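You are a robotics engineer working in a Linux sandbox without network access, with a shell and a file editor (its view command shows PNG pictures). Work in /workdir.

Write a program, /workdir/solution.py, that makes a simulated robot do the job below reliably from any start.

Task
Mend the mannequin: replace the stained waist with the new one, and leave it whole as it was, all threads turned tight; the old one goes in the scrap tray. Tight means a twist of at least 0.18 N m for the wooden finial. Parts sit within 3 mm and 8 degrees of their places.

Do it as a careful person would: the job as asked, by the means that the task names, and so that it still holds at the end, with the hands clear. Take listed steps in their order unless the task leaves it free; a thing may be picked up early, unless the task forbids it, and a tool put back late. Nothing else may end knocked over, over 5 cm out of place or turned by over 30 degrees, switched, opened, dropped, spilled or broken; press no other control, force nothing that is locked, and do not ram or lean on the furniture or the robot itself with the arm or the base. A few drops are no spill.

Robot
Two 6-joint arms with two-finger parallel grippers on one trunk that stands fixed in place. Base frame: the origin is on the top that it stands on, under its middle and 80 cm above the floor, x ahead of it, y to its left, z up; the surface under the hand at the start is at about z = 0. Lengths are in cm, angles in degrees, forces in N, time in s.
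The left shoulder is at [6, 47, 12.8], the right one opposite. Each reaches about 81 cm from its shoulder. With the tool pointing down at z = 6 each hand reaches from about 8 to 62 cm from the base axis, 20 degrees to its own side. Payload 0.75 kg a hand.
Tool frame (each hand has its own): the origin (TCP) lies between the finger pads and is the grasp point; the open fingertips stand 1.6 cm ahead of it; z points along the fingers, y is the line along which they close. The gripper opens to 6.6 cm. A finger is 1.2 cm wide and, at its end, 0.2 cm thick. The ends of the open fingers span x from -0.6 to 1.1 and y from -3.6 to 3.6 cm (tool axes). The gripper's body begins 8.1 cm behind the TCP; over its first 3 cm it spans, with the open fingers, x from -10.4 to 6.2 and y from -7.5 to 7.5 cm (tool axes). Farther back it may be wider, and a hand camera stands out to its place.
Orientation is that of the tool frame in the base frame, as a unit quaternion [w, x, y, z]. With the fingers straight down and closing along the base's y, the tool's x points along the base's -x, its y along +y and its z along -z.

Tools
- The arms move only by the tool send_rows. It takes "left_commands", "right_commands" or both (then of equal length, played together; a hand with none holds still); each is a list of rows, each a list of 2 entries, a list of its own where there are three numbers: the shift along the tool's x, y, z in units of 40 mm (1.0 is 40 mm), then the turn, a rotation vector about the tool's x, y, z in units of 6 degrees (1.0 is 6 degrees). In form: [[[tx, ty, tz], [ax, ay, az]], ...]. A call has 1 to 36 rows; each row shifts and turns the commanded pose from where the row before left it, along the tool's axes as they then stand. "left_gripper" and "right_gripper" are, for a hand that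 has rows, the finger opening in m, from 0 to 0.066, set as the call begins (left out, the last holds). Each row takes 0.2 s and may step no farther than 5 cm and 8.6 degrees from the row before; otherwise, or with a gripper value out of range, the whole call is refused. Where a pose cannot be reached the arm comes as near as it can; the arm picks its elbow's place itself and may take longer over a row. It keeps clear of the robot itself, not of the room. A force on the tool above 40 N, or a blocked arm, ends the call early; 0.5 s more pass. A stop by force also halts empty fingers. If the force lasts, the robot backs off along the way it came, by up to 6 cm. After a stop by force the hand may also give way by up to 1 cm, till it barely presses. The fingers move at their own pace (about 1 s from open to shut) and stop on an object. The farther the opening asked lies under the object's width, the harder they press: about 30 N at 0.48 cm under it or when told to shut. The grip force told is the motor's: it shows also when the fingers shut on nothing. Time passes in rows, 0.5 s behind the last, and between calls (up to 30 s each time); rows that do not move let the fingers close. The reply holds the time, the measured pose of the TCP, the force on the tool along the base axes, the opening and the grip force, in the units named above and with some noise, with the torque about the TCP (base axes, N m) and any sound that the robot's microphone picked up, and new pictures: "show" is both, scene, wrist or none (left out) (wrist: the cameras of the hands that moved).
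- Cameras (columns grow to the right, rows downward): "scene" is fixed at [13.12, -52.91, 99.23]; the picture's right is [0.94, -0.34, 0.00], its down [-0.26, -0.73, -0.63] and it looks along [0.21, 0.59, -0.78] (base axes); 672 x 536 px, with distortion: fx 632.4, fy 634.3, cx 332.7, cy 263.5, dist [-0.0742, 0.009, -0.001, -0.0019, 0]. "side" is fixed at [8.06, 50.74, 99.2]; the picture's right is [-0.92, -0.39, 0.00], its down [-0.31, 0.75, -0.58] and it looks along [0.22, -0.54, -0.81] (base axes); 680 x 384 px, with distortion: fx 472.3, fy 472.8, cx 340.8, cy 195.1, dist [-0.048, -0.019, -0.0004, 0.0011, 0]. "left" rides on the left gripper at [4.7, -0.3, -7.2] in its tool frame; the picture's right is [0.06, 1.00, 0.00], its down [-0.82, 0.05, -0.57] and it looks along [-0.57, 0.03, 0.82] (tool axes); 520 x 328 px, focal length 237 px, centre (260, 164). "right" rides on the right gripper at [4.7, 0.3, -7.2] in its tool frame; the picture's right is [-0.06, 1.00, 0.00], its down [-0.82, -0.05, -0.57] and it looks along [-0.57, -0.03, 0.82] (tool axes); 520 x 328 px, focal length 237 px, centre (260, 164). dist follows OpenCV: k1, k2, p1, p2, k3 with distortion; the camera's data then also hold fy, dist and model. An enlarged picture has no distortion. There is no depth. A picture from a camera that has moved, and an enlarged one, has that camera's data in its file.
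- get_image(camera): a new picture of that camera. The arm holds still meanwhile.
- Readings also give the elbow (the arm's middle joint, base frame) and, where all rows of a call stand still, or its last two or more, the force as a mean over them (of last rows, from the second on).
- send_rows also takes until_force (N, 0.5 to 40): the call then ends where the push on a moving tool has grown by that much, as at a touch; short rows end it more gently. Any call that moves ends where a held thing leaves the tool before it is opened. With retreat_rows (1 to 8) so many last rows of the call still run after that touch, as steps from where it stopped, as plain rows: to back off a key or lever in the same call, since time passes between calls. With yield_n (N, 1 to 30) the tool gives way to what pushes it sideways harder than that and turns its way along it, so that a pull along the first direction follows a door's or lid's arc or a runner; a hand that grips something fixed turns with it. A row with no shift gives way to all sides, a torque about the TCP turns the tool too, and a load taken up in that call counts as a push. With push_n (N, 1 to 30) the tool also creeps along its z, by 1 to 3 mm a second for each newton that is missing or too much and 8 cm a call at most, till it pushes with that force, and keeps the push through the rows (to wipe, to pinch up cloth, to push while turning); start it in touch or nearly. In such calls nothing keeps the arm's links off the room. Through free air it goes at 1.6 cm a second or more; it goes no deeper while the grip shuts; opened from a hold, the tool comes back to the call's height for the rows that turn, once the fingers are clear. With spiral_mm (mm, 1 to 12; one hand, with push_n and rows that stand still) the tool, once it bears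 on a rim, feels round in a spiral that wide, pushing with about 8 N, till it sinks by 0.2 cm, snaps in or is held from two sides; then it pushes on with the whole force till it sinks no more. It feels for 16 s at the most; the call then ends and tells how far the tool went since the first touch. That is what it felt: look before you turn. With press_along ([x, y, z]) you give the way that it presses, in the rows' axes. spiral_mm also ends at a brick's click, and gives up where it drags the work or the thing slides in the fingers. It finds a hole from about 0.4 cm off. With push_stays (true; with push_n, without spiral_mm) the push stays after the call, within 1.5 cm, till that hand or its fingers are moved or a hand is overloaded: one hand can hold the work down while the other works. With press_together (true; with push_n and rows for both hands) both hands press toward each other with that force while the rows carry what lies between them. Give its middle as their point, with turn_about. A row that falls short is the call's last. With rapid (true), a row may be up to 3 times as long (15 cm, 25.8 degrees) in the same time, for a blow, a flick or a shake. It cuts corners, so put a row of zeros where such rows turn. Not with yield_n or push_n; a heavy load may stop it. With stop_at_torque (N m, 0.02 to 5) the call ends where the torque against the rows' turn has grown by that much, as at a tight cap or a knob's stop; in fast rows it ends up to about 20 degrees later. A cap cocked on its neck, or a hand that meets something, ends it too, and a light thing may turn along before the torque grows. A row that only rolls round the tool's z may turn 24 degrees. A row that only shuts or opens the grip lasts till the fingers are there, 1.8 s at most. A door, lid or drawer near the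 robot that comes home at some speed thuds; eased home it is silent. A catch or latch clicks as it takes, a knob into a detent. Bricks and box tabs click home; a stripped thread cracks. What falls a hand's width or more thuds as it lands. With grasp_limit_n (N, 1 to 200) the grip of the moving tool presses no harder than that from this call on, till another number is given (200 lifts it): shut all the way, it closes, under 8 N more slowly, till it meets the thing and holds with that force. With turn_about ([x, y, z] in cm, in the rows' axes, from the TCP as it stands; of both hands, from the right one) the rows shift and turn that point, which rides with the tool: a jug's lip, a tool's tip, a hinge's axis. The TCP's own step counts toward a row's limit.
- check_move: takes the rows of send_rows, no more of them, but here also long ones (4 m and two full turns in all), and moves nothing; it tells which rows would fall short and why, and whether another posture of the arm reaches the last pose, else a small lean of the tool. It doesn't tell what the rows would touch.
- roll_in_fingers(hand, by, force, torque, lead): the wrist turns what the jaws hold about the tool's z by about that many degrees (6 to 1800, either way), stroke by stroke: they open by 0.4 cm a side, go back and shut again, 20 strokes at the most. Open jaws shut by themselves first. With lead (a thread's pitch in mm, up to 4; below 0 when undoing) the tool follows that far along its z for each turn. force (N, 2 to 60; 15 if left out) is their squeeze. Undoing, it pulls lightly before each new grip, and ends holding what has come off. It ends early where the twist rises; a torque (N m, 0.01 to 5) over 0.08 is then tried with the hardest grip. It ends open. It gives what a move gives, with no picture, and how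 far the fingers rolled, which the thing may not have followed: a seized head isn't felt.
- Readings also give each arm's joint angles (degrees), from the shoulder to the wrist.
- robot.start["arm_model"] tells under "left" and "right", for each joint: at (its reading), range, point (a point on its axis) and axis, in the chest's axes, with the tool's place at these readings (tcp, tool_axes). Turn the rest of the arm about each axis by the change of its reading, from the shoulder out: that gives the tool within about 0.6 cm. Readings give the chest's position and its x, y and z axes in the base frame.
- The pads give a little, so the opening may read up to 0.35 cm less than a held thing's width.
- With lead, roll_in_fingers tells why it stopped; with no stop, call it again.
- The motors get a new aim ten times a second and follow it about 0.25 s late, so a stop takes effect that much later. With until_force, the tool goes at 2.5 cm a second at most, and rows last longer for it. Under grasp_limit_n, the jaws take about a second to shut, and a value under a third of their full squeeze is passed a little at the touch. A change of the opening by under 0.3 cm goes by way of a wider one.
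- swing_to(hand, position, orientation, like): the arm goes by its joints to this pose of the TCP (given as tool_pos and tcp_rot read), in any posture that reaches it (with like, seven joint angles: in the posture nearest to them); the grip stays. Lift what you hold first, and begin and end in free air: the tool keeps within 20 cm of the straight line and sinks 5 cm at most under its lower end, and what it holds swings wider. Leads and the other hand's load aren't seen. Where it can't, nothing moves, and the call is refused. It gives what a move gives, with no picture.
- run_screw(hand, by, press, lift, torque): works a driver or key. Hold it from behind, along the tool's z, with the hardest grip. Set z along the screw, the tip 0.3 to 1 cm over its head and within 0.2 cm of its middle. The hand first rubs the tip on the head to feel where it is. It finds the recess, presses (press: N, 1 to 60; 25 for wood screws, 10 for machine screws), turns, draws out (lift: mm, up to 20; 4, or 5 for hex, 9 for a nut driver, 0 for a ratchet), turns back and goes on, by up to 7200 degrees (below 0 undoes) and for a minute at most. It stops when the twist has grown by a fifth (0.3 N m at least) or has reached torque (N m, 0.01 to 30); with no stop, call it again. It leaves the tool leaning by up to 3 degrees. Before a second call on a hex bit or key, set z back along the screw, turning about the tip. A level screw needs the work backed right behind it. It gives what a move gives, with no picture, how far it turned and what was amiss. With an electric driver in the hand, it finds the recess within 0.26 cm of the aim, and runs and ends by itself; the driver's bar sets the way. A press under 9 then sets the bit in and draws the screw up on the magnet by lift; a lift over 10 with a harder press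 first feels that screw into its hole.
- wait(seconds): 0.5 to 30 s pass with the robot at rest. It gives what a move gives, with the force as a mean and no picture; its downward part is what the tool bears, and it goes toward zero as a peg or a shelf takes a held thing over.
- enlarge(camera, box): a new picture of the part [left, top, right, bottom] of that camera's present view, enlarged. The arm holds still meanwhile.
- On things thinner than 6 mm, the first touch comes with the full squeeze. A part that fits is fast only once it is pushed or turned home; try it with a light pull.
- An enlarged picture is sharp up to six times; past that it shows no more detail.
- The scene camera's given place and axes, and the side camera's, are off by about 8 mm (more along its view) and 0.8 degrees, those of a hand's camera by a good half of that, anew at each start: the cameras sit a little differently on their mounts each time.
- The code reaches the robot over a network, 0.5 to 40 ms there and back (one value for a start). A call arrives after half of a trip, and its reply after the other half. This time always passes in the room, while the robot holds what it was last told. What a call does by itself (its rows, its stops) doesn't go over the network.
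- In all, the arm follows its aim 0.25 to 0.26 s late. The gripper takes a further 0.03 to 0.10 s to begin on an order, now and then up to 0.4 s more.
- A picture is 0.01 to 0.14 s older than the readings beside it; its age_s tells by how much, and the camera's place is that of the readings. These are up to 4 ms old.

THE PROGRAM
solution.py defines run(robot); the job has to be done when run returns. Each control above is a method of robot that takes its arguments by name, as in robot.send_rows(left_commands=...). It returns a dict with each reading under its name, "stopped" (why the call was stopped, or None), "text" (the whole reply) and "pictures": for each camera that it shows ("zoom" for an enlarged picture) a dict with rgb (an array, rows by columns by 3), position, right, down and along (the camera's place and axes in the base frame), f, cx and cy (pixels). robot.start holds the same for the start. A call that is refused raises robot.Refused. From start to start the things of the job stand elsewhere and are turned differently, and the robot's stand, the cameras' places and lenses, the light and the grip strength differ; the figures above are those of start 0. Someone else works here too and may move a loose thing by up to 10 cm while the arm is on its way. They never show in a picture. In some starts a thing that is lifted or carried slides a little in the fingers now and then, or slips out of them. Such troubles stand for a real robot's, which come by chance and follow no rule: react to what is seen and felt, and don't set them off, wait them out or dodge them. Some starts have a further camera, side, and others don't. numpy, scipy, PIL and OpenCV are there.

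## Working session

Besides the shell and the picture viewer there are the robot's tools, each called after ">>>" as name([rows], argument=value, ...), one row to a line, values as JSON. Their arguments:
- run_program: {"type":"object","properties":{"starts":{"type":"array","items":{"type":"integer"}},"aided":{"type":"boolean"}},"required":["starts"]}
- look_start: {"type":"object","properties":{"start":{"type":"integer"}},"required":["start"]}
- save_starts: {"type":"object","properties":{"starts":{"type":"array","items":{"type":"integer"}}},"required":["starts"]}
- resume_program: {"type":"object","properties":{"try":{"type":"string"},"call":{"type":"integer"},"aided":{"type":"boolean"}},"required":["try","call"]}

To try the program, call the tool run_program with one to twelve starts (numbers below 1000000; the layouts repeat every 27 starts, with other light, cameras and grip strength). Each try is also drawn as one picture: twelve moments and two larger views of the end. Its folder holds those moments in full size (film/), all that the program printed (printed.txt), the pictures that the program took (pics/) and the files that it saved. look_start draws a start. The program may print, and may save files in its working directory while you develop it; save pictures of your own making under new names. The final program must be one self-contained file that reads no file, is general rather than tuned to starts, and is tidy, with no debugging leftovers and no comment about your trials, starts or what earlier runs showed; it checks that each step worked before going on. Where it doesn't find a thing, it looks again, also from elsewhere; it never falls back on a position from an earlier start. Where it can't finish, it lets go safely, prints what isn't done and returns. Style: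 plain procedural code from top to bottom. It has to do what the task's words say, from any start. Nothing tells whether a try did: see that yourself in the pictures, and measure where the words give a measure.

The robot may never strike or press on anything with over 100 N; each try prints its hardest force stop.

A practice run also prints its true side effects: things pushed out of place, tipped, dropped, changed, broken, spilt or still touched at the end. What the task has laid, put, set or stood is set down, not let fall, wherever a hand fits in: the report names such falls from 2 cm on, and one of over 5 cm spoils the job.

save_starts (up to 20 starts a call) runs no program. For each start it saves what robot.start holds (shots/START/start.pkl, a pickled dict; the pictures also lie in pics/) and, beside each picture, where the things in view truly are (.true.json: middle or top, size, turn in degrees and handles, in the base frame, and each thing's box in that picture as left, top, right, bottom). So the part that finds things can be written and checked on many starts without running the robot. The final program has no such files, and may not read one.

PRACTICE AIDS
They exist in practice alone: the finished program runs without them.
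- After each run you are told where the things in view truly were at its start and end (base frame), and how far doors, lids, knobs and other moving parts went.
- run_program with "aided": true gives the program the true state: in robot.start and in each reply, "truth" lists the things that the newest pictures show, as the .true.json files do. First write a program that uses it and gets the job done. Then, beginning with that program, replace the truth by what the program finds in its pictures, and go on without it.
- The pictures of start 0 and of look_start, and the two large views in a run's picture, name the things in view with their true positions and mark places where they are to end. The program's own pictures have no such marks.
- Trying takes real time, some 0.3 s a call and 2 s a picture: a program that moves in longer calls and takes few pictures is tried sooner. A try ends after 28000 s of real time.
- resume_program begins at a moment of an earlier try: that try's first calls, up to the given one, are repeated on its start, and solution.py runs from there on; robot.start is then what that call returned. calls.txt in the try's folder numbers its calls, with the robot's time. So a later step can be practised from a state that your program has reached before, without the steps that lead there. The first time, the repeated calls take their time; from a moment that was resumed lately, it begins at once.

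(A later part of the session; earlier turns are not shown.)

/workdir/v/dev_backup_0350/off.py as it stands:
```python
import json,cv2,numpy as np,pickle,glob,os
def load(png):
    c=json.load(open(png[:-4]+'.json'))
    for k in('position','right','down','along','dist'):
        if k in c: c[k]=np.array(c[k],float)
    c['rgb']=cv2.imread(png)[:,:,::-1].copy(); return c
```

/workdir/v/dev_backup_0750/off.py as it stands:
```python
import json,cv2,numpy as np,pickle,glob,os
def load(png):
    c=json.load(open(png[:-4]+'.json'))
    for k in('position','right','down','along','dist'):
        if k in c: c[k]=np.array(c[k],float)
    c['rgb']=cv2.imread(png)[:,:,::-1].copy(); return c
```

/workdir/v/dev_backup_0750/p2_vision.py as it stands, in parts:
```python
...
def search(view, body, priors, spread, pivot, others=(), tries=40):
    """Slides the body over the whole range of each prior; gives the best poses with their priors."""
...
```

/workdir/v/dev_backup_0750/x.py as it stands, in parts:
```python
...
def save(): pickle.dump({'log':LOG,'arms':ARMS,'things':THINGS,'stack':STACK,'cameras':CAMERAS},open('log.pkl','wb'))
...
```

>>> run_program(starts=[181,182,183,184,185,186,187,188,189,190,191,192])

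```text
start 181: the program ran to its end; ended at 1365 s after 711 calls; force stops 0; side effects: none; picture: runs/034_start181/film.png
truly, at the start (base frame, cm): mannequin stand middle [21.3, -6.9, 13.0], turned -109.0 degrees; hip section middle [21.3, -6.9, 7.8], turned -109.0 degrees; waist middle [49.2, -7.5, 2.0], turned 119.0 degrees; bust section middle [21.0, -6.8, 17.3], turned -109.0 degrees; shoulder section middle [21.3, -6.9, 21.2], turned -109.0 degrees; neck section middle [21.3, -6.9, 23.7], turned -109.0 degrees; wooden finial middle [21.3, -6.9, 26.5], turned -109.0 degrees; stained waist middle [21.3, -6.9, 12.8], turned -109.0 degrees; scrap tray top [36.0, 18.0, 0.4], turned -90.0 degrees; yellow tailor chalk middle [37.6, -56.2, 0.4], turned -70.0 degrees; green tape measure middle [25.6, -61.0, 0.2], its own corners [[21.7, -54.7, 0.0], [27.1, -51.8, 0.0], [25.3, -52.3, 0.0], [19.9, -55.3, 0.0]], 97% lying open; curved ruler middle [47.7, 42.6, 0.1], turned -97.0 degrees; pattern weight middle [38.0, -68.0, 2.0], turned -90.0 degrees; spare part board middle [36.0, -25.0, 0.7], turned -90.0 degrees; scrap tray middle [36.0, 18.0, 1.5], turned -90.0 degrees; pattern weight middle [40.0, -76.5, 2.0], turned -90.0 degrees
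truly, at the end (base frame, cm): mannequin stand middle [21.3, -6.9, 13.0], turned -109.0 degrees; hip section middle [21.3, -6.9, 7.8], turned -109.0 degrees; waist middle [21.3, -6.9, 12.8], turned -109.0 degrees; bust section middle [21.1, -6.8, 17.3], turned -109.0 degrees; shoulder section middle [21.4, -6.8, 21.2], turned -110.0 degrees; neck section middle [21.3, -6.9, 23.7], turned -110.0 degrees; wooden finial middle [21.3, -6.9, 26.5], turned -169.0 degrees; stained waist middle [36.4, 18.4, 2.4], turned 0.0 degrees; scrap tray top [36.1, 17.9, 0.4], turned -90.0 degrees; yellow tailor chalk middle [37.6, -56.2, 0.4], turned -70.0 degrees; pattern weight middle [38.0, -68.0, 2.0], turned -90.0 degrees; curved ruler middle [47.7, 42.6, 0.1], turned -97.0 degrees; pattern weight middle [51.0, -75.0, 2.0], turned -90.0 degrees; pattern weight middle [40.0, -76.5, 2.0], turned -90.0 degrees; green tape measure middle [25.6, -61.0, 0.2], its own corners [[21.7, -54.7, 0.0], [27.1, -51.8, 0.0], [25.3, -52.3, 0.0], [19.9, -55.3, 0.0]], 97% lying open; spare part board middle [36.0, -25.0, 0.7], turned -90.0 degrees
The mannequin is mended.

start 182: the program ran to its end; ended at 1397 s after 736 calls; force stops 0; side effects: none; picture: runs/034_start182/film.png
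truly, at the start (base frame, cm): mannequin stand middle [32.0, -4.0, 13.0], turned -90.0 degrees; hip section middle [32.0, -4.0, 7.8], turned -90.0 degrees; waist middle [25.8, -17.3, 2.0], turned -113.0 degrees; bust section middle [31.8, -4.0, 17.3], turned -90.0 degrees; shoulder section middle [32.0, -4.0, 21.2], turned -90.0 degrees; neck section middle [32.0, -4.0, 23.7], turned -90.0 degrees; wooden finial middle [32.0, -4.0, 26.5], turned -90.0 degrees; stained waist middle [32.0, -4.0, 12.8], turned -90.0 degrees; scrap tray top [36.0, 18.0, 0.4], turned -90.0 degrees; yellow tailor chalk middle [37.6, -56.2, 0.4], turned -70.0 degrees; curved ruler middle [47.7, 42.6, 0.1], turned -97.0 degrees; green tape measure middle [25.6, -61.0, 0.2], its own corners [[21.7, -54.7, 0.0], [27.1, -51.8, 0.0], [25.3, -52.3, 0.0], [19.9, -55.3, 0.0]], 97% lying open; pattern weight middle [38.0, -68.0, 2.0], turned -90.0 degrees; spare part board middle [36.6, -24.6, 0.7], turned -88.0 degrees; scrap tray middle [36.0, 18.0, 1.5], turned -90.0 degrees; pattern weight middle [40.0, -76.5, 2.0], turned -90.0 degrees
truly, at the end (base frame, cm): mannequin stand middle [32.0, -4.0, 13.0], turned -90.0 degrees; hip section middle [32.0, -4.0, 7.8], turned -90.0 degrees; waist middle [32.0, -4.0, 12.8], turned -91.0 degrees; bust section middle [31.8, -4.0, 17.3], turned -91.0 degrees; shoulder section middle [32.0, -4.0, 21.2], turned -91.0 degrees; neck section middle [32.0, -3.9, 23.7], turned -91.0 degrees; wooden finial middle [32.0, -4.0, 26.5], turned 25.0 degrees; stained waist middle [36.3, 18.4, 2.4], turned 30.0 degrees; scrap tray top [36.1, 17.9, 0.4], turned -90.0 degrees; yellow tailor chalk middle [37.6, -56.2, 0.4], turned -70.0 degrees; pattern weight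 middle [38.0, -68.0, 2.0], turned -90.0 degrees; curved ruler middle [47.7, 42.6, 0.1], turned -97.0 degrees; pattern weight middle [51.0, -75.0, 2.0], turned -90.0 degrees; pattern weight middle [40.0, -76.5, 2.0], turned -90.0 degrees; green tape measure middle [25.6, -61.0, 0.2], its own corners [[21.7, -54.7, 0.0], [27.1, -51.8, 0.0], [25.3, -52.3, 0.0], [19.9, -55.3, 0.0]], 97% lying open; spare part board middle [36.6, -24.6, 0.7], turned -88.0 degrees
The mannequin is mended.

start 183: the program ran to its end; ended at 1310 s after 710 calls; force stops 0; side effects: none; picture: runs/034_start183/film.png
truly, at the start (base frame, cm): mannequin stand middle [32.0, -4.0, 13.0], turned -90.0 degrees; hip section middle [32.0, -4.0, 7.8], turned -90.0 degrees; waist middle [25.5, -21.0, 2.0], turned 56.0 degrees; bust section middle [31.8, -4.0, 17.3], turned -90.0 degrees; shoulder section middle [32.0, -4.0, 21.2], turned -90.0 degrees; neck section middle [32.0, -4.0, 23.7], turned -90.0 degrees; wooden finial middle [32.0, -4.0, 26.5], turned -90.0 degrees; stained waist middle [32.0, -4.0, 12.8], turned -90.0 degrees; scrap tray top [36.0, 18.0, 0.4], turned -90.0 degrees; yellow tailor chalk middle [37.6, -56.2, 0.4], turned -70.0 degrees; curved ruler middle [47.7, 42.6, 0.1], turned -97.0 degrees; green tape measure middle [25.6, -61.0, 0.2], its own corners [[21.7, -54.7, 0.0], [27.1, -51.8, 0.0], [25.3, -52.3, 0.0], [19.9, -55.3, 0.0]], 97% lying open; pattern weight middle [38.0, -68.0, 2.0], turned -90.0 degrees; spare part board middle [35.3, -25.3, 0.7], turned -99.0 degrees; scrap tray middle [36.0, 18.0, 1.5], turned -90.0 degrees; pattern weight middle [40.0, -76.5, 2.0], turned -90.0 degrees
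truly, at the end (base frame, cm): mannequin stand middle [32.0, -4.0, 13.0], turned -90.0 degrees; hip section middle [32.0, -4.0, 7.8], turned -90.0 degrees; waist middle [32.0, -4.0, 12.8], turned -90.0 degrees; bust section middle [31.8, -4.0, 17.3], turned -90.0 degrees; shoulder section middle [32.0, -4.0, 21.2], turned -90.0 degrees; neck section middle [32.0, -4.0, 23.7], turned -91.0 degrees; wooden finial middle [32.0, -4.0, 26.5], turned -38.0 degrees; stained waist middle [36.2, 18.1, 2.4], turned 0.0 degrees; scrap tray top [36.2, 17.8, 0.4], turned -90.0 degrees; yellow tailor chalk middle [37.6, -56.2, 0.4], turned -70.0 degrees; pattern weight middle [38.0, -68.0, 2.0], turned -90.0 degrees; curved ruler middle [47.7, 42.6, 0.1], turned -97.0 degrees; pattern weight middle [51.0, -75.0, 2.0], turned -90.0 degrees; pattern weight middle [40.0, -76.5, 2.0], turned -90.0 degrees; green tape measure middle [25.6, -61.0, 0.2], its own corners [[21.7, -54.7, 0.0], [27.1, -51.8, 0.0], [25.3, -52.3, 0.0], [19.9, -55.3, 0.0]], 97% lying open; spare part board middle [35.3, -25.3, 0.7], turned -99.0 degrees
The mannequin is mended.

start 184: the program ran to its end; ended at 1326 s after 668 calls; force stops 0; side effects: none; picture: runs/034_start184/film.png
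truly, at the start (base frame, cm): mannequin stand middle [24.4, -3.6, 13.0], turned -92.0 degrees; hip section middle [24.4, -3.6, 7.8], turned -92.0 degrees; waist middle [39.2, -5.3, 2.0], turned -90.0 degrees; bust section middle [24.1, -3.6, 17.3], turned -92.0 degrees; shoulder section middle [24.4, -3.6, 21.2], turned -92.0 degrees; neck section middle [24.4, -3.6, 23.7], turned -92.0 degrees; wooden finial middle [24.4, -3.6, 26.5], turned -92.0 degrees; stained waist middle [24.4, -3.6, 12.8], turned -92.0 degrees; scrap tray top [36.0, 18.0, 0.4], turned -90.0 degrees; yellow tailor chalk middle [37.6, -56.2, 0.4], turned -70.0 degrees; green tape measure middle [25.6, -61.0, 0.2], its own corners [[21.7, -54.7, 0.0], [27.1, -51.8, 0.0], [25.3, -52.3, 0.0], [19.9, -55.3, 0.0]], 97% lying open; curved ruler middle [47.7, 42.6, 0.1], turned -97.0 degrees; pattern weight middle [38.0, -68.0, 2.0], turned -90.0 degrees; spare part board middle [35.8, -24.4, 0.7], turned -81.0 degrees; scrap tray middle [36.0, 18.0, 1.5], turned -90.0 degrees; pattern weight middle [40.0, -76.5, 2.0], turned -90.0 degrees
truly, at the end (base frame, cm): mannequin stand middle [24.4, -3.5, 13.0], turned -92.0 degrees; hip section middle [24.4, -3.5, 7.8], turned -92.0 degrees; waist middle [24.5, -3.5, 12.8], turned -92.0 degrees; bust section middle [24.2, -3.5, 17.3], turned -94.0 degrees; shoulder section middle [24.4, -3.5, 21.2], turned -92.0 degrees; neck section middle [24.5, -3.5, 23.7], turned -93.0 degrees; wooden finial middle [24.4, -3.5, 26.5], turned 176.0 degrees; stained waist middle [36.4, 18.2, 2.4], turned 0.0 degrees; scrap tray top [36.0, 18.0, 0.4], turned -90.0 degrees; yellow tailor chalk middle [37.6, -56.2, 0.4], turned -70.0 degrees; pattern weight middle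 [38.0, -68.0, 2.0], turned -90.0 degrees; curved ruler middle [47.7, 42.6, 0.1], turned -97.0 degrees; pattern weight middle [51.0, -75.0, 2.0], turned -90.0 degrees; pattern weight middle [40.0, -76.5, 2.0], turned -90.0 degrees; green tape measure middle [25.6, -61.0, 0.2], its own corners [[21.7, -54.7, 0.0], [27.1, -51.8, 0.0], [25.3, -52.3, 0.0], [19.9, -55.3, 0.0]], 97% lying open; spare part board middle [35.8, -24.4, 0.7], turned -81.0 degrees
The mannequin is mended.

start 185: the program ran to its end; ended at 1374 s after 735 calls; force stops 0; side effects: none; picture: runs/034_start185/film.png
truly, at the start (base frame, cm): mannequin stand middle [32.0, 1.0, 13.0], turned -90.0 degrees; hip section middle [32.0, 1.0, 7.8], turned -90.0 degrees; waist middle [22.0, -17.0, 2.0], turned 168.0 degrees; bust section middle [31.8, 1.0, 17.3], turned -90.0 degrees; shoulder section middle [32.0, 1.0, 21.2], turned -90.0 degrees; neck section middle [32.0, 1.0, 23.7], turned -90.0 degrees; wooden finial middle [32.0, 1.0, 26.5], turned -90.0 degrees; stained waist middle [32.0, 1.0, 12.8], turned -90.0 degrees; scrap tray top [36.0, 23.0, 0.4], turned -90.0 degrees; yellow tailor chalk middle [37.6, -51.2, 0.4], turned -70.0 degrees; green tape measure middle [25.6, -56.0, 0.2], its own corners [[21.7, -49.7, 0.0], [27.1, -46.8, 0.0], [25.3, -47.3, 0.0], [19.9, -50.3, 0.0]], 97% lying open; curved ruler middle [47.7, 47.6, 0.1], turned -97.0 degrees; pattern weight middle [38.0, -63.0, 2.0], turned -90.0 degrees; scrap tray middle [36.0, 23.0, 1.5], turned -90.0 degrees; pattern weight middle [40.0, -71.5, 2.0], turned -90.0 degrees; spare part board middle [37.2, -19.1, 0.7], turned -89.0 degrees
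truly, at the end (base frame, cm): mannequin stand middle [31.7, 1.0, 13.0], turned -92.0 degrees; hip section middle [31.7, 1.0, 7.8], turned -92.0 degrees; waist middle [31.8, 1.0, 12.8], turned -92.0 degrees; bust section middle [31.5, 1.0, 17.3], turned -93.0 degrees; shoulder section middle [31.8, 1.0, 21.2], turned -93.0 degrees; neck section middle [31.8, 1.0, 23.7], turned -94.0 degrees; wooden finial middle [31.7, 1.0, 26.5], turned -44.0 degrees; stained waist middle [36.0, 23.3, 2.4], turned 0.0 degrees; scrap tray top [36.1, 23.0, 0.4], turned -90.0 degrees; curved ruler middle [47.7, 47.6, 0.1], turned -97.0 degrees; yellow tailor chalk middle [37.6, -51.2, 0.4], turned -70.0 degrees; pattern weight middle [38.0, -63.0, 2.0], turned -90.0 degrees; pattern weight middle [51.0, -70.0, 2.0], turned -90.0 degrees; pattern weight middle [40.0, -71.5, 2.0], turned -90.0 degrees; green tape measure middle [25.6, -56.0, 0.2], its own corners [[21.7, -49.7, 0.0], [27.1, -46.8, 0.0], [25.3, -47.3, 0.0], [19.9, -50.3, 0.0]], 97% lying open; scrap tray middle [36.1, 23.0, 1.5], turned -90.0 degrees
The mannequin is mended.

start 186: the program ran to its end; ended at 1337 s after 707 calls; force stops 0; side effects: none; picture: runs/034_start186/film.png
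truly, at the start (base frame, cm): mannequin stand middle [32.0, -4.0, 13.0], turned -90.0 degrees; hip section middle [32.0, -4.0, 7.8], turned -90.0 degrees; waist middle [22.9, -17.3, 2.0], turned -161.0 degrees; bust section middle [31.8, -4.0, 17.3], turned -90.0 degrees; shoulder section middle [32.0, -4.0, 21.2], turned -90.0 degrees; neck section middle [32.0, -4.0, 23.7], turned -90.0 degrees; wooden finial middle [32.0, -4.0, 26.5], turned -90.0 degrees; stained waist middle [32.0, -4.0, 12.8], turned -90.0 degrees; scrap tray top [36.0, 18.0, 0.4], turned -90.0 degrees; yellow tailor chalk middle [37.6, -56.2, 0.4], turned -70.0 degrees; green tape measure middle [25.6, -61.0, 0.2], its own corners [[21.7, -54.7, 0.0], [27.1, -51.8, 0.0], [25.3, -52.3, 0.0], [19.9, -55.3, 0.0]], 97% lying open; curved ruler middle [47.7, 42.6, 0.1], turned -97.0 degrees; pattern weight middle [38.0, -68.0, 2.0], turned -90.0 degrees; spare part board middle [36.0, -25.0, 0.7], turned -90.0 degrees; scrap tray middle [36.0, 18.0, 1.5], turned -90.0 degrees; pattern weight middle [40.0, -76.5, 2.0], turned -90.0 degrees
truly, at the end (base frame, cm): mannequin stand middle [32.0, -4.0, 13.0], turned -90.0 degrees; hip section middle [32.0, -4.0, 7.8], turned -90.0 degrees; waist middle [32.0, -3.9, 12.8], turned -90.0 degrees; bust section middle [31.8, -4.0, 17.3], turned -90.0 degrees; shoulder section middle [32.0, -4.0, 21.2], turned -90.0 degrees; neck section middle [32.0, -4.0, 23.7], turned -90.0 degrees; wooden finial middle [32.0, -4.0, 26.5], turned 39.0 degrees; stained waist middle [36.5, 18.3, 2.4], turned 1.0 degrees; scrap tray top [36.2, 17.8, 0.4], turned -90.0 degrees; yellow tailor chalk middle [37.6, -56.2, 0.4], turned -70.0 degrees; pattern weight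 middle [38.0, -68.0, 2.0], turned -90.0 degrees; curved ruler middle [47.7, 42.6, 0.1], turned -97.0 degrees; pattern weight middle [51.0, -75.0, 2.0], turned -90.0 degrees; pattern weight middle [40.0, -76.5, 2.0], turned -90.0 degrees; green tape measure middle [25.6, -61.0, 0.2], its own corners [[21.7, -54.7, 0.0], [27.1, -51.8, 0.0], [25.3, -52.3, 0.0], [19.9, -55.3, 0.0]], 97% lying open; spare part board middle [36.0, -25.0, 0.7], turned -90.0 degrees
The mannequin is mended.

start 187: the program ran to its end; ended at 1247 s after 660 calls; force stops 0; side effects: none; picture: runs/034_start187/film.png
truly, at the start (base frame, cm): mannequin stand middle [22.7, 7.8, 13.0], turned -90.0 degrees; hip section middle [22.7, 7.8, 7.8], turned -90.0 degrees; waist middle [46.8, -3.6, 2.0], turned 168.0 degrees; bust section middle [22.4, 7.8, 17.3], turned -90.0 degrees; shoulder section middle [22.7, 7.8, 21.2], turned -90.0 degrees; neck section middle [22.7, 7.8, 23.7], turned -90.0 degrees; wooden finial middle [22.7, 7.8, 26.5], turned -90.0 degrees; stained waist middle [22.7, 7.8, 12.8], turned -90.0 degrees; scrap tray top [36.0, 28.0, 0.4], turned -90.0 degrees; green tape measure middle [25.6, -51.0, 0.2], its own corners [[21.7, -44.7, 0.0], [27.1, -41.8, 0.0], [25.3, -42.3, 0.0], [19.9, -45.3, 0.0]], 97% lying open; yellow tailor chalk middle [37.6, -46.2, 0.4], turned -70.0 degrees; pattern weight middle [38.0, -58.0, 2.0], turned -90.0 degrees; curved ruler middle [47.7, 52.6, 0.1], turned -97.0 degrees; scrap tray middle [36.0, 28.0, 1.5], turned -90.0 degrees; pattern weight middle [40.0, -66.5, 2.0], turned -90.0 degrees; pattern weight middle [51.0, -65.0, 2.0], turned -90.0 degrees
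truly, at the end (base frame, cm): mannequin stand middle [22.7, 7.7, 13.0], turned -91.0 degrees; hip section middle [22.7, 7.7, 7.8], turned -91.0 degrees; waist middle [22.7, 7.7, 12.8], turned -91.0 degrees; bust section middle [22.4, 7.7, 17.3], turned -91.0 degrees; shoulder section middle [22.7, 7.7, 21.2], turned -90.0 degrees; neck section middle [22.7, 7.7, 23.7], turned -91.0 degrees; wooden finial middle [22.7, 7.7, 26.5], turned 90.0 degrees; stained waist middle [36.4, 28.0, 2.4], turned 31.0 degrees; scrap tray top [36.1, 28.0, 0.4], turned -90.0 degrees; curved ruler middle [47.7, 52.6, 0.1], turned -97.0 degrees; pattern weight middle [51.0, -65.0, 2.0], turned -90.0 degrees; pattern weight middle [38.0, -58.0, 2.0], turned -90.0 degrees; pattern weight middle [40.0, -66.5, 2.0], turned -90.0 degrees; yellow tailor chalk middle [37.6, -46.2, 0.4], turned -70.0 degrees; green tape measure middle [25.6, -51.0, 0.2], its own corners [[21.7, -44.7, 0.0], [27.1, -41.8, 0.0], [25.3, -42.3, 0.0], [19.9, -45.3, 0.0]], 97% lying open; scrap tray middle [36.1, 28.0, 1.5], turned -90.0 degrees
The mannequin is mended.

start 188: the program ran to its end; ended at 1296 s after 696 calls; force stops 0; side effects: none; picture: runs/034_start188/film.png
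truly, at the start (base frame, cm): mannequin stand middle [23.9, 3.7, 13.0], turned -92.0 degrees; hip section middle [23.9, 3.7, 7.8], turned -92.0 degrees; waist middle [38.8, 8.6, 2.0], turned -68.0 degrees; bust section middle [23.6, 3.7, 17.3], turned -92.0 degrees; shoulder section middle [23.9, 3.7, 21.2], turned -92.0 degrees; neck section middle [23.9, 3.7, 23.7], turned -92.0 degrees; wooden finial middle [23.9, 3.7, 26.5], turned -92.0 degrees; stained waist middle [23.9, 3.7, 12.8], turned -92.0 degrees; scrap tray top [36.0, 28.0, 0.4], turned -90.0 degrees; green tape measure middle [25.6, -51.0, 0.2], its own corners [[21.7, -44.7, 0.0], [27.1, -41.8, 0.0], [25.3, -42.3, 0.0], [19.9, -45.3, 0.0]], 97% lying open; yellow tailor chalk middle [37.6, -46.2, 0.4], turned -70.0 degrees; pattern weight middle [38.0, -58.0, 2.0], turned -90.0 degrees; curved ruler middle [47.7, 52.6, 0.1], turned -97.0 degrees; scrap tray middle [36.0, 28.0, 1.5], turned -90.0 degrees; pattern weight middle [40.0, -66.5, 2.0], turned -90.0 degrees; pattern weight middle [51.0, -65.0, 2.0], turned -90.0 degrees
truly, at the end (base frame, cm): mannequin stand middle [23.9, 3.7, 13.0], turned -93.0 degrees; hip section middle [23.9, 3.7, 7.8], turned -93.0 degrees; waist middle [23.9, 3.6, 12.8], turned -93.0 degrees; bust section middle [23.7, 3.7, 17.3], turned -93.0 degrees; shoulder section middle [23.9, 3.7, 21.2], turned -93.0 degrees; neck section middle [23.9, 3.6, 23.7], turned -93.0 degrees; wooden finial middle [23.9, 3.7, 26.5], turned 91.0 degrees; stained waist middle [36.2, 28.1, 2.4], turned 30.0 degrees; scrap tray top [36.1, 28.0, 0.4], turned -90.0 degrees; curved ruler middle [47.7, 52.6, 0.1], turned -97.0 degrees; pattern weight middle [51.0, -65.0, 2.0],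 turned -90.0 degrees; pattern weight middle [38.0, -58.0, 2.0], turned -90.0 degrees; yellow tailor chalk middle [37.6, -46.2, 0.4], turned -70.0 degrees; pattern weight middle [40.0, -66.5, 2.0], turned -90.0 degrees; green tape measure middle [25.6, -51.0, 0.2], its own corners [[21.7, -44.7, 0.0], [27.1, -41.8, 0.0], [25.3, -42.3, 0.0], [19.9, -45.3, 0.0]], 97% lying open; scrap tray middle [36.1, 28.0, 1.5], turned -90.0 degrees
The mannequin is mended.

start 189: the program ran to its end; ended at 800 s after 409 calls; force stops 0; side effects: none; picture: runs/034_start189/film.png
truly, at the start (base frame, cm): mannequin stand middle [32.0, -4.0, 13.0], turned -90.0 degrees; hip section middle [32.0, -4.0, 7.8], turned -90.0 degrees; waist middle [48.0, -23.3, 2.0], turned 91.0 degrees; bust section middle [31.8, -4.0, 17.3], turned -90.0 degrees; shoulder section middle [32.0, -4.0, 21.2], turned -90.0 degrees; neck section middle [32.0, -4.0, 23.7], turned -90.0 degrees; wooden finial middle [32.0, -4.0, 26.5], turned -90.0 degrees; stained waist middle [32.0, -4.0, 12.8], turned -90.0 degrees; scrap tray top [36.0, 18.0, 0.4], turned -90.0 degrees; yellow tailor chalk middle [37.6, -56.2, 0.4], turned -70.0 degrees; green tape measure middle [25.6, -61.0, 0.2], its own corners [[21.7, -54.7, 0.0], [27.1, -51.8, 0.0], [25.3, -52.3, 0.0], [19.9, -55.3, 0.0]], 97% lying open; curved ruler middle [47.7, 42.6, 0.1], turned -97.0 degrees; pattern weight middle [38.0, -68.0, 2.0], turned -90.0 degrees; spare part board middle [36.0, -25.0, 0.7], turned -90.0 degrees; scrap tray middle [36.0, 18.0, 1.5], turned -90.0 degrees; pattern weight middle [40.0, -76.5, 2.0], turned -90.0 degrees
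truly, at the end (base frame, cm): mannequin stand middle [31.9, -4.0, 13.0], turned -90.0 degrees; hip section middle [31.9, -4.0, 7.8], turned -90.0 degrees; waist middle [53.7, -29.6, 2.0], turned 91.0 degrees; bust section middle [16.8, 21.0, 2.5], turned -148.0 degrees; shoulder section middle [23.3, -23.1, 1.4], turned 120.0 degrees; neck section middle [49.3, -2.4, 1.1], turned -89.0 degrees; wooden finial middle [19.1, 7.1, 1.7], turned 149.0 degrees; stained waist middle [36.4, 18.3, 2.4], turned 1.0 degrees; scrap tray top [36.0, 17.9, 0.4], turned -90.0 degrees; yellow tailor chalk middle [37.6, -56.2, 0.4], turned -70.0 degrees; pattern weight middle [38.0, -68.0, 2.0], turned -90.0 degrees; curved ruler middle [47.7, 42.6, 0.1], turned -97.0 degrees; pattern weight middle [51.0, -75.0, 2.0], turned -90.0 degrees; pattern weight middle [40.0, -76.5, 2.0], turned -90.0 degrees; green tape measure middle [25.6, -61.0, 0.2], its own corners [[21.7, -54.7, 0.0], [27.1, -51.8, 0.0], [25.3, -52.3, 0.0], [19.9, -55.3, 0.0]], 97% lying open; spare part board middle [36.0, -25.0, 0.7], turned -90.0 degrees
Stopped, as there is no way to move the new waist. Not done: put on the new waist, put on the bust, put on the shoulder, put on the neck, put on the finial, check on the stained waist.

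start 190: the program ran to its end; ended at 1474 s after 743 calls; force stops 0; side effects: none; picture: runs/034_start190/film.png
truly, at the start (base frame, cm): mannequin stand middle [20.9, -5.8, 13.0], turned -63.0 degrees; hip section middle [20.9, -5.8, 7.8], turned -63.0 degrees; waist middle [39.3, -7.9, 2.0], turned -3.0 degrees; bust section middle [20.7, -5.9, 17.3], turned -63.0 degrees; shoulder section middle [20.9, -5.8, 21.2], turned -63.0 degrees; neck section middle [20.9, -5.8, 23.7], turned -63.0 degrees; wooden finial middle [20.9, -5.8, 26.5], turned -63.0 degrees; stained waist middle [20.9, -5.8, 12.8], turned -63.0 degrees; scrap tray top [36.0, 18.0, 0.4], turned -90.0 degrees; yellow tailor chalk middle [37.6, -56.2, 0.4], turned -70.0 degrees; green tape measure middle [25.6, -61.0, 0.2], its own corners [[21.7, -54.7, 0.0], [27.1, -51.8, 0.0], [25.3, -52.3, 0.0], [19.9, -55.3, 0.0]], 97% lying open; curved ruler middle [47.7, 42.6, 0.1], turned -97.0 degrees; pattern weight middle [38.0, -68.0, 2.0], turned -90.0 degrees; spare part board middle [36.0, -25.0, 0.7], turned -90.0 degrees; scrap tray middle [36.0, 18.0, 1.5], turned -90.0 degrees; pattern weight middle [40.0, -76.5, 2.0], turned -90.0 degrees
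truly, at the end (base frame, cm): mannequin stand middle [20.9, -5.7, 13.0], turned -63.0 degrees; hip section middle [20.9, -5.7, 7.8], turned -63.0 degrees; waist middle [20.9, -5.7, 12.8], turned -63.0 degrees; bust section middle [20.7, -5.9, 17.3], turned -63.0 degrees; shoulder section middle [21.0, -5.7, 21.2], turned -63.0 degrees; neck section middle [20.9, -5.8, 23.7], turned -65.0 degrees; wooden finial middle [20.9, -5.7, 26.5], turned 11.0 degrees; stained waist middle [36.5, 18.1, 2.4], turned -90.0 degrees; scrap tray top [36.1, 17.9, 0.4], turned -90.0 degrees; yellow tailor chalk middle [37.6, -56.2, 0.4], turned -70.0 degrees; curved ruler middle [47.7, 42.6, 0.1], turned -97.0 degrees; pattern weight middle [38.0, -68.0, 2.0], turned -90.0 degrees; pattern weight middle [51.0, -75.0, 2.0], turned -90.0 degrees; pattern weight middle [40.0, -76.5, 2.0], turned -90.0 degrees; green tape measure middle [25.6, -61.0, 0.2], its own corners [[21.7, -54.7, 0.0], [27.1, -51.8, 0.0], [25.3, -52.3, 0.0], [19.9, -55.3, 0.0]], 97% lying open; spare part board middle [36.0, -25.0, 0.7], turned -90.0 degrees
The mannequin is mended.

start 191: the program ran to its end; ended at 1363 s after 715 calls; force stops 0; side effects: none; picture: runs/034_start191/film.png
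truly, at the start (base frame, cm): mannequin stand middle [32.0, -4.0, 13.0], turned -90.0 degrees; hip section middle [32.0, -4.0, 7.8], turned -90.0 degrees; waist middle [41.2, -15.3, 2.0], turned -168.0 degrees; bust section middle [31.8, -4.0, 17.3], turned -90.0 degrees; shoulder section middle [32.0, -4.0, 21.2], turned -90.0 degrees; neck section middle [32.0, -4.0, 23.7], turned -90.0 degrees; wooden finial middle [32.0, -4.0, 26.5], turned -90.0 degrees; stained waist middle [32.0, -4.0, 12.8], turned -90.0 degrees; scrap tray top [36.0, 18.0, 0.4], turned -90.0 degrees; yellow tailor chalk middle [37.6, -56.2, 0.4], turned -70.0 degrees; green tape measure middle [25.6, -61.0, 0.2], its own corners [[21.7, -54.7, 0.0], [27.1, -51.8, 0.0], [25.3, -52.3, 0.0], [19.9, -55.3, 0.0]], 97% lying open; curved ruler middle [47.7, 42.6, 0.1], turned -97.0 degrees; pattern weight middle [38.0, -68.0, 2.0], turned -90.0 degrees; spare part board middle [36.0, -25.0, 0.7], turned -90.0 degrees; scrap tray middle [36.0, 18.0, 1.5], turned -90.0 degrees; pattern weight middle [40.0, -76.5, 2.0], turned -90.0 degrees
truly, at the end (base frame, cm): mannequin stand middle [32.0, -4.0, 13.0], turned -91.0 degrees; hip section middle [32.0, -4.0, 7.8], turned -90.0 degrees; waist middle [32.1, -4.0, 12.8], turned -90.0 degrees; bust section middle [31.8, -4.0, 17.3], turned -90.0 degrees; shoulder section middle [32.0, -4.0, 21.2], turned -90.0 degrees; neck section middle [32.0, -4.0, 23.7], turned -91.0 degrees; wooden finial middle [32.0, -4.0, 26.5], turned 61.0 degrees; stained waist middle [36.3, 18.2, 2.4], turned 0.0 degrees; scrap tray top [36.1, 18.0, 0.4], turned -90.0 degrees; yellow tailor chalk middle [37.6, -56.2, 0.4], turned -70.0 degrees; curved ruler middle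 [47.7, 42.6, 0.1], turned -97.0 degrees; pattern weight middle [38.0, -68.0, 2.0], turned -90.0 degrees; pattern weight middle [51.0, -75.0, 2.0], turned -90.0 degrees; pattern weight middle [40.0, -76.5, 2.0], turned -90.0 degrees; green tape measure middle [25.6, -61.0, 0.2], its own corners [[21.7, -54.7, 0.0], [27.1, -51.8, 0.0], [25.3, -52.3, 0.0], [19.9, -55.3, 0.0]], 97% lying open; spare part board middle [36.0, -25.0, 0.7], turned -90.0 degrees
The mannequin is mended.

start 192: the program ran to its end; ended at 1405 s after 742 calls; force stops 0; side effects: none; picture: runs/034_start192/film.png
truly, at the start (base frame, cm): mannequin stand middle [20.8, -7.8, 13.0], turned -77.0 degrees; hip section middle [20.8, -7.8, 7.8], turned -77.0 degrees; waist middle [39.0, -1.2, 2.0], turned -108.0 degrees; bust section middle [20.6, -7.9, 17.3], turned -77.0 degrees; shoulder section middle [20.8, -7.8, 21.2], turned -77.0 degrees; neck section middle [20.8, -7.8, 23.7], turned -77.0 degrees; wooden finial middle [20.8, -7.8, 26.5], turned -77.0 degrees; stained waist middle [20.8, -7.8, 12.8], turned -77.0 degrees; scrap tray top [34.4, 17.7, 0.4], turned -91.0 degrees; yellow tailor chalk middle [37.6, -56.2, 0.4], turned -70.0 degrees; green tape measure middle [25.6, -61.0, 0.2], its own corners [[21.7, -54.7, 0.0], [27.1, -51.8, 0.0], [25.3, -52.3, 0.0], [19.9, -55.3, 0.0]], 97% lying open; curved ruler middle [47.7, 42.6, 0.1], turned -97.0 degrees; pattern weight middle [38.0, -68.0, 2.0], turned -90.0 degrees; spare part board middle [36.6, -25.5, 0.7], turned -90.0 degrees; scrap tray middle [34.4, 17.7, 1.5], turned -91.0 degrees; pattern weight middle [40.0, -76.5, 2.0], turned -90.0 degrees
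truly, at the end (base frame, cm): mannequin stand middle [21.0, -7.9, 13.0], turned -78.0 degrees; hip section middle [21.0, -7.9, 7.8], turned -79.0 degrees; waist middle [21.0, -7.9, 12.8], turned -78.0 degrees; bust section middle [20.8, -7.9, 17.3], turned -78.0 degrees; shoulder section middle [21.0, -7.9, 21.2], turned -78.0 degrees; neck section middle [21.0, -7.9, 23.7], turned -78.0 degrees; wooden finial middle [21.0, -7.9, 26.5], turned -104.0 degrees; stained waist middle [34.9, 17.9, 2.4], turned 179.0 degrees; scrap tray top [34.4, 17.7, 0.4], turned -91.0 degrees; yellow tailor chalk middle [37.6, -56.2, 0.4], turned -70.0 degrees; pattern weight middle [38.0, -68.0, 2.0], turned -90.0 degrees; curved ruler middle [47.7, 42.6, 0.1], turned -97.0 degrees; pattern weight middle [51.0, -75.0, 2.0], turned -90.0 degrees; pattern weight middle [40.0, -76.5, 2.0], turned -90.0 degrees; green tape measure middle [25.6, -61.0, 0.2], its own corners [[21.7, -54.7, 0.0], [27.1, -51.8, 0.0], [25.3, -52.3, 0.0], [19.9, -55.3, 0.0]], 97% lying open; spare part board middle [36.6, -25.5, 0.7], turned -90.0 degrees
The mannequin is mended.
```

View /workdir/runs/034_start189/film.png

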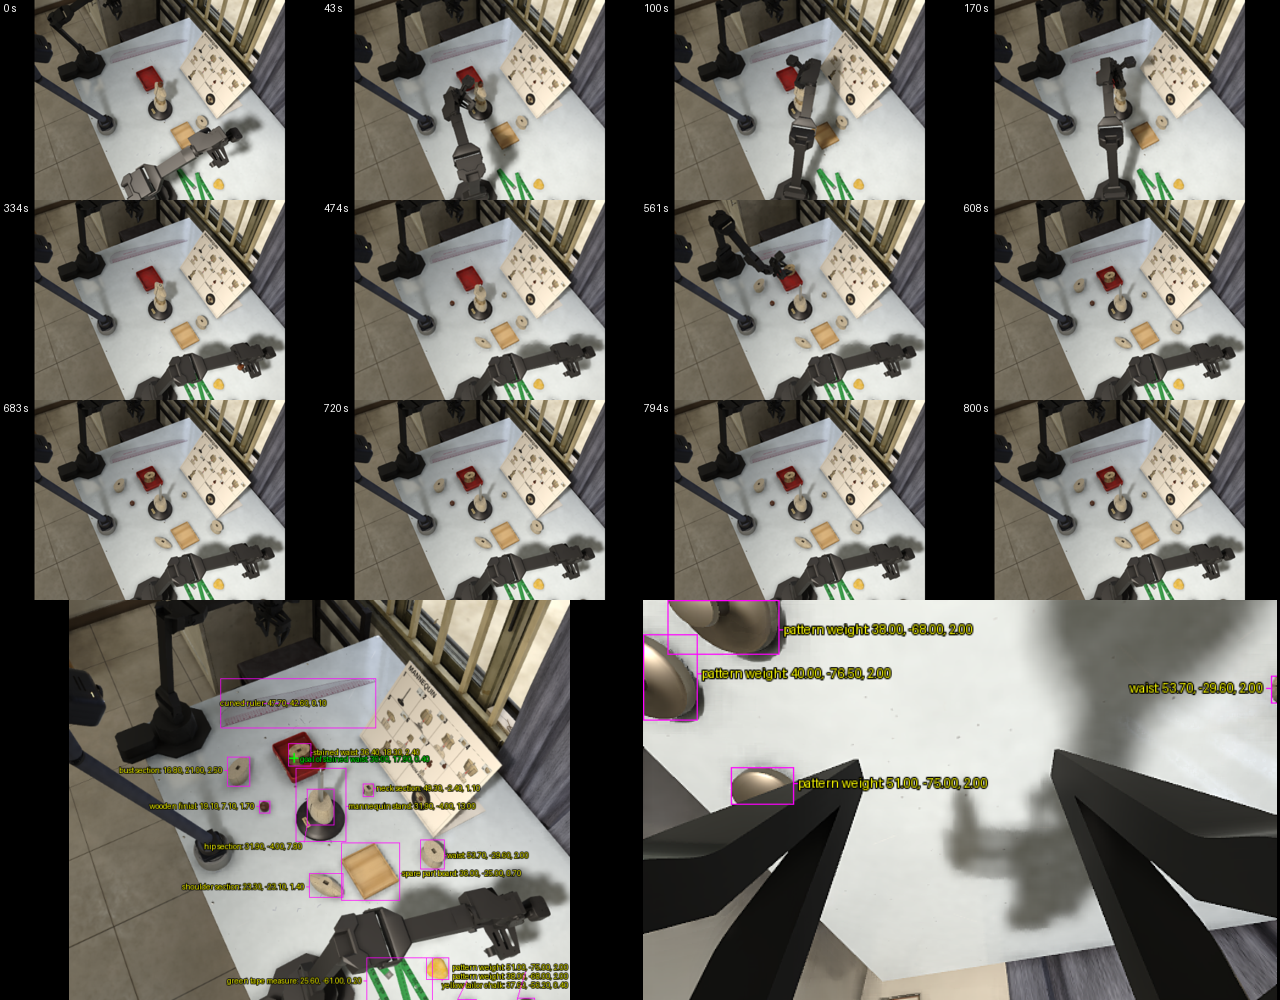

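```bash
cd /workdir && ls runs/034_start189/pics | tail -70 | tr '\n' ' '; sed -n '330,372p' runs/034_start189/calls.txt | cut -c1-170; cat dev/mock.py
```

```text
387_right.json 387_right.png 389_scene.json 389_scene.png 390_side.json 390_side.png 391_scene.json 391_scene.png 392_side.json 392_side.png 396_scene.json 396_scene.png 397_zoom.json 397_zoom.png 399_left.json 399_left.png 401_left.json 401_left.png 404_right.json 404_right.png 406_right.json 406_right.png 408_scene.json 408_scene.png 409_side.json 409_side.png 410_scene.json 410_scene.png 411_side.json 411_side.png 415_scene.json 415_scene.png 416_zoom.json 416_zoom.png 418_left.json 418_left.png 420_left.json 420_left.png 423_right.json 423_right.png 425_right.json 425_right.png 427_scene.json 427_scene.png 428_side.json 428_side.png 429_scene.json 429_scene.png 430_side.json 430_side.png 434_scene.json 434_scene.png 435_zoom.json 435_zoom.png 437_left.json 437_left.png 439_left.json 439_left.png 442_right.json 442_right.png 444_right.json 444_right.png 446_scene.json 446_scene.png 447_side.json 447_side.png 448_scene.json 448_scene.png 449_side.json 449_side.png 330 645.9 s get_image
331 649.5 s wait
332 650.2 s send_rows
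333 651.0 s send_rows
334 651.0 s get_image
335 651.2 s enlarge
336 658.6 s send_rows
337 658.6 s get_image
338 663.6 s send_rows
339 663.6 s get_image
340 668.4 s send_rows
341 672.3 s send_rows
342 672.3 s get_image
343 677.2 s send_rows
344 677.2 s get_image
345 683.5 s send_rows
346 683.5 s get_image
347 683.5 s get_image
348 683.6 s get_image
349 683.7 s get_image
350 687.2 s wait
351 688.0 s send_rows
352 688.7 s send_rows
353 688.7 s get_image
354 688.8 s enlarge
355 695.8 s send_rows
356 695.8 s get_image
357 700.5 s send_rows
358 700.5 s get_image
359 705.1 s send_rows
360 709.1 s send_rows
361 709.1 s get_image
362 713.9 s send_rows
363 713.9 s get_image
364 720.1 s send_rows
365 720.2 s get_image
366 720.2 s get_image
367 720.3 s get_image
368 720.3 s get_image
369 723.9 s wait
370 724.6 s send_rows
371 725.4 s send_rows
372 725.4 s get_image
# kinematic dry run of the planner over the layouts
import sys; sys.path.insert(0,'/workdir/dev')
__file__='/workdir/dev/vis.py'; exec(open(__file__).read())
import time,traceback
exec(compile(open('/workdir/dev/p7_job.py').read(),'p7','exec'))
N=[0]; O=[]
def follow(robot,hand,path,learn=True,**kw):
    if any(j is None for j in path): return 'out of reach'
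    if min(map(leeway,path))<-6: print('   LIMIT',hand,min(path,key=leeway))
    ARMS[hand]['joints']=path[-1]; N[0]+=len(path)+6
    if 'stop_at_torque' in kw: return 'torque'
def set_grip(*a,**k): pass
def check_aim(*a): pass
_forget=forget
def forget(n):
    if n!='tray': _forget(n)
def grasp(robot,hand,name,force): return inverse(tool_of(hand)) @ frame_of(name)
def sits_backward(*a): return False
def look_at(*a): pass
def look_in_hand(*a): return True
def look_at_stand(*a): pass
def comes_off(robot,hand,b): take_hold(robot,hand,b,4); return True
def measure_height(robot,hand,name):
    if sys._getframe(1).f_code.co_name=='unscrew': STACK[name]=25.4
    if sys._getframe(1).f_code.co_name=='screw_on': STACK[name]=24.8
    return STACK[name]-SEAT[name]
def lower(robot,hand,goal,heights,limit=0):
    if not len(heights): return .3,False
    h=max(0,heights[-1]); glide(robot,hand,holding(hand,shifted(goal,h*UP))); return h,h==0
_plan_leg=plan_leg
def plan_leg(name,goals,bare):
    t=time.time(); (hand,lean,grip),goal=r=_plan_leg(name,goals,bare); e0=usable([(hand,lean,grip)],frame_of(name),obstacles(name))[0][0]; e1=usable([(hand,lean,grip)],goal,obstacles(name))[0][0]
    O.append('%s:%s%d(%d,%d)'%(name[:3],hand[0],round(np.degrees(np.arccos(-grip[2,2]))),e0,e1)+('' if over_post(goal) else '@%d,%d'%tuple(goal[:2,3]))+('[%.0fs]'%(time.time()-t) if time.time()-t>3 else '')); return r
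_travel=travel
def travel(robot,hand,goal):
    t=time.time(); _travel(robot,hand,goal)
    if time.time()-t>2: O.append('{%.0fs}'%(time.time()-t))
def one(i,seed=0):
    global bare_table,take_stock
    s,T=shot(i); g=np.random.default_rng(i+100*seed); THINGS.clear(); STACK.clear(); STACK.update({n:z for n,z in SEAT.items() if n!='new waist'}); O.clear()
    for h in SIDE: ARMS[h]={'joints':joints_for(h,pose(s[h+'_tool_pos'],q2R(s[h+'_tcp_rot']))),'error':np.r_[g.normal(size=6)*[1,1,1,2,1.5,2],0,0,0],'held':None,'barred':[],'opening':5}
    for h in SIDE: travel(None,h,tool_pose([24,38*SIDE[h],33],-25*SIDE[h],0))
    make_room_for(None,None)
    for n,tn in(('stand','mannequin stand'),('tray','scrap tray'),('new waist','waist')):
        c=T[tn]['centre']; THINGS[n]=upright(c[0],c[1],c[2]-2 if n=='new waist' else 0,T[tn]['yaw'])
    b=T.get('spare part board',{'centre':[36,-15]})['centre']
    def bare_table(robot):
        make_room_for(None,None)
        bare=~((abs(TABLE[:,0]-b[0])<6.5)&(abs(TABLE[:,1]-b[1])<7.5))&(distances(TABLE+.5*UP,obstacles())>1)&(TABLE[:,1]>-33)
        bare&=distances(TABLE+.5*UP,(inverse(THINGS['tray'])[None],np.array([[7.5,6,2]])))>0
        v=view_of(s['pictures']['scene'])
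        if seed: bare&=~hidden(TABLE,v['frame'][:3,3],solids())&in_picture(v,project(v,TABLE))
        return cv2.distanceTransform(np.pad(bare.reshape(TABLE_GRID),1).astype(np.uint8),cv2.DIST_L2,5)[1:-1,1:-1].ravel()
    take_stock=bare_table
    def shove(name):
        for _ in range(100):
            a=g.uniform(0,6.3); F=shifted(THINGS[name],g.uniform(4,10)*np.array([np.cos(a),np.sin(a),0]))@upright(0,0,0,g.uniform(-30,30))
            if distances(F[None,:3,3]+UP*.5,obstacles(name))[0]>SHAPES[name]['size'][0]+.5 and 14<F[0,3]<52: THINGS[name]=F; return
    t=time.time()
    try:
        for h in SIDE: acquaint(None,h)
        for n in('finial','neck','shoulder','bust'): take_off(None,n)
        O.append('fin@%d,%d'%tuple(THINGS['finial'][:2,3]))
        scrap(None,'stained waist')
        for n in('new waist','bust','shoulder','neck','finial'):
            if seed and g.random()<(.7 if n=='new waist' else .2): shove(n); O.append('*')
            put_on(None,n)
        make_room_for(None,None)
    except Setback as e: O.append('FAILED '+str(e)+' '+str([f.name for f in traceback.extract_tb(e.__traceback__)][1:]))
    print(i,N[0],'%.0fs'%(time.time()-t),*O,flush=True); N[0]=0
if __name__=='__main__':
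    for i in range(int(sys.argv[1]),int(sys.argv[2])): one(i,int(sys.argv[3]) if len(sys.argv)>3 else 0)
```

```bash
cd /workdir && ls shots | sort -n | tr '\n' ' '; cat dev/vis.py; grep -h -A3 "MOVED" runs/0[123]*/log.txt | grep MOVED | grep -v -E "hip|stand " | awk '{$1="";$2="";print}' | sort -u | python3 -c "
import sys,re,numpy as np
for l in sys.stdin:
    m=re.search(r'MOVED (.*) since \d+ \[(.*?)\] (\S+) -> \[(.*?)\] (\S+) tilt (\S+)',l)
    a,b=np.array(eval(m[2])),np.array(eval(m[4]))
    if a[2]<4 and b[2]<4 and m[3]==m[5]: print(m[1],a,b,(b-a).round(1),round(np.linalg.norm(b-a),1))
"
```

```text
0 1 2 3 4 5 6 7 8 9 10 11 12 13 14 15 16 17 18 19 20 21 22 23 24 25 26 27 28 import os
_d=os.path.dirname('/workdir/dev/vis.py')
for _f in ('p0_head','p1_shapes','p2_vision','p3_kin','p4_motion','p5_plan','p6_look'): exec(compile(open(f'{_d}/{_f}.py').read(),_f,'exec'))
import sys; sys.path.insert(0,_d); sys.path.insert(0,_d+'/..')
from off import load
from mont import mont
import pickle,json,glob
np.set_printoptions(precision=2, suppress=True, linewidth=170)
def draw(view,body,frame,others=(),im=None,k=1):
    if im is None: im=cv2.resize((view['rgb'][:,:,::-1]-20).astype(np.uint8),None,fx=k,fy=k,interpolation=cv2.INTER_CUBIC)
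    p,d,kd,_=body_lines(view,body,frame,others)
    for u,c in zip(project(view,carry(frame,p)),kd):
        cv2.circle(im,tuple(np.round(((u+.5)*k-.5)*16).astype(int)),14,[(0,255,0),(255,255,0),(255,0,255),(0,0,255)][c],-1,cv2.LINE_AA,4)
    return im
def whole(names=("base","hip","waist","bust","shoulder","neck","finial")): return [(SHAPES[n],pose([0,0,FOOT[n]])) for n in names]
def q2R(q): return Rotation.from_quat([q[1],q[2],q[3],q[0]]).as_matrix()
def shot(i):
    s=pickle.load(open(f'{_d}/../shots/{i}/start.pkl','rb')); T={}
    for c in ['scene','side','left','right']:
        for t in json.load(open(f'{_d}/../shots/{i}/pics/000_{c}.true.json'))['things']:
            if 'centre' in t: T.setdefault(t['name'],t)
    return s,T
def whole(names=("base","hip","stained","bust","shoulder","neck","finial")): return [(SHAPES[n],pose([0,0,FOOT[n]])) for n in names]
def rview(run,name,cam=None):
    """picture of a run, with the white of its camera"""
    v=view_of(load(f'{_d}/../runs/{run}/pics/{name}.png'))
    if cam is None:
        cam=name.split('_')[1]
        if cam=='zoom':
            cs={c:load(f'{_d}/../runs/{run}/pics/000_{c}.png') for c in('scene','side') if os.path.exists(f'{_d}/../runs/{run}/pics/000_{c}.png')}
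            m=[c for c in cs if np.linalg.norm(cs[c]['position']-v['frame'][:3,3])<.1]
            cam=m[0] if m else 'right'
    v['white']=table_white(view_of(load(f'{_d}/../runs/{run}/pics/000_{cam}.png'))); v['cam']=cam
    return v

def thaw(v):
    v=dict(v); rgb=v['rgb'].astype(np.float32)+(20 if v['rgb'].dtype==np.uint8 else 0); v['rgb']=rgb; v['planes']=np.log(rgb)@PLANES; return v
finial [20.6  8.1  1.7] [14.4  7.7  1.7] [-6.2 -0.4  0. ] 6.2
new waist [ 21.9 -20.7   2. ] [ 19.3 -14.8   2. ] [-2.6  5.9  0. ] 6.4
new waist [ 39.4 -28.7   2. ] [ 38.8 -35.9   2. ] [-0.6 -7.2  0. ] 7.2
```

```bash
cd /workdir && python3 - <<'E'
from PIL import Image
a=Image.open('runs/034_start189/pics/448_scene.png'); b=Image.open('runs/034_start189/pics/449_side.png')
print(a.size,b.size)
im=Image.new('RGB',(1400,1400))
im.paste(a.crop((360,60,672,480)).resize((936,1260),Image.LANCZOS).resize((624,840)),(0,0))
im.paste(b.resize((b.width*2,b.height*2),Image.LANCZOS).crop((0,100,1360,660)),(0,840))
im.save('v/a.png')
E
```

```text
(672, 536) (680, 384)
```

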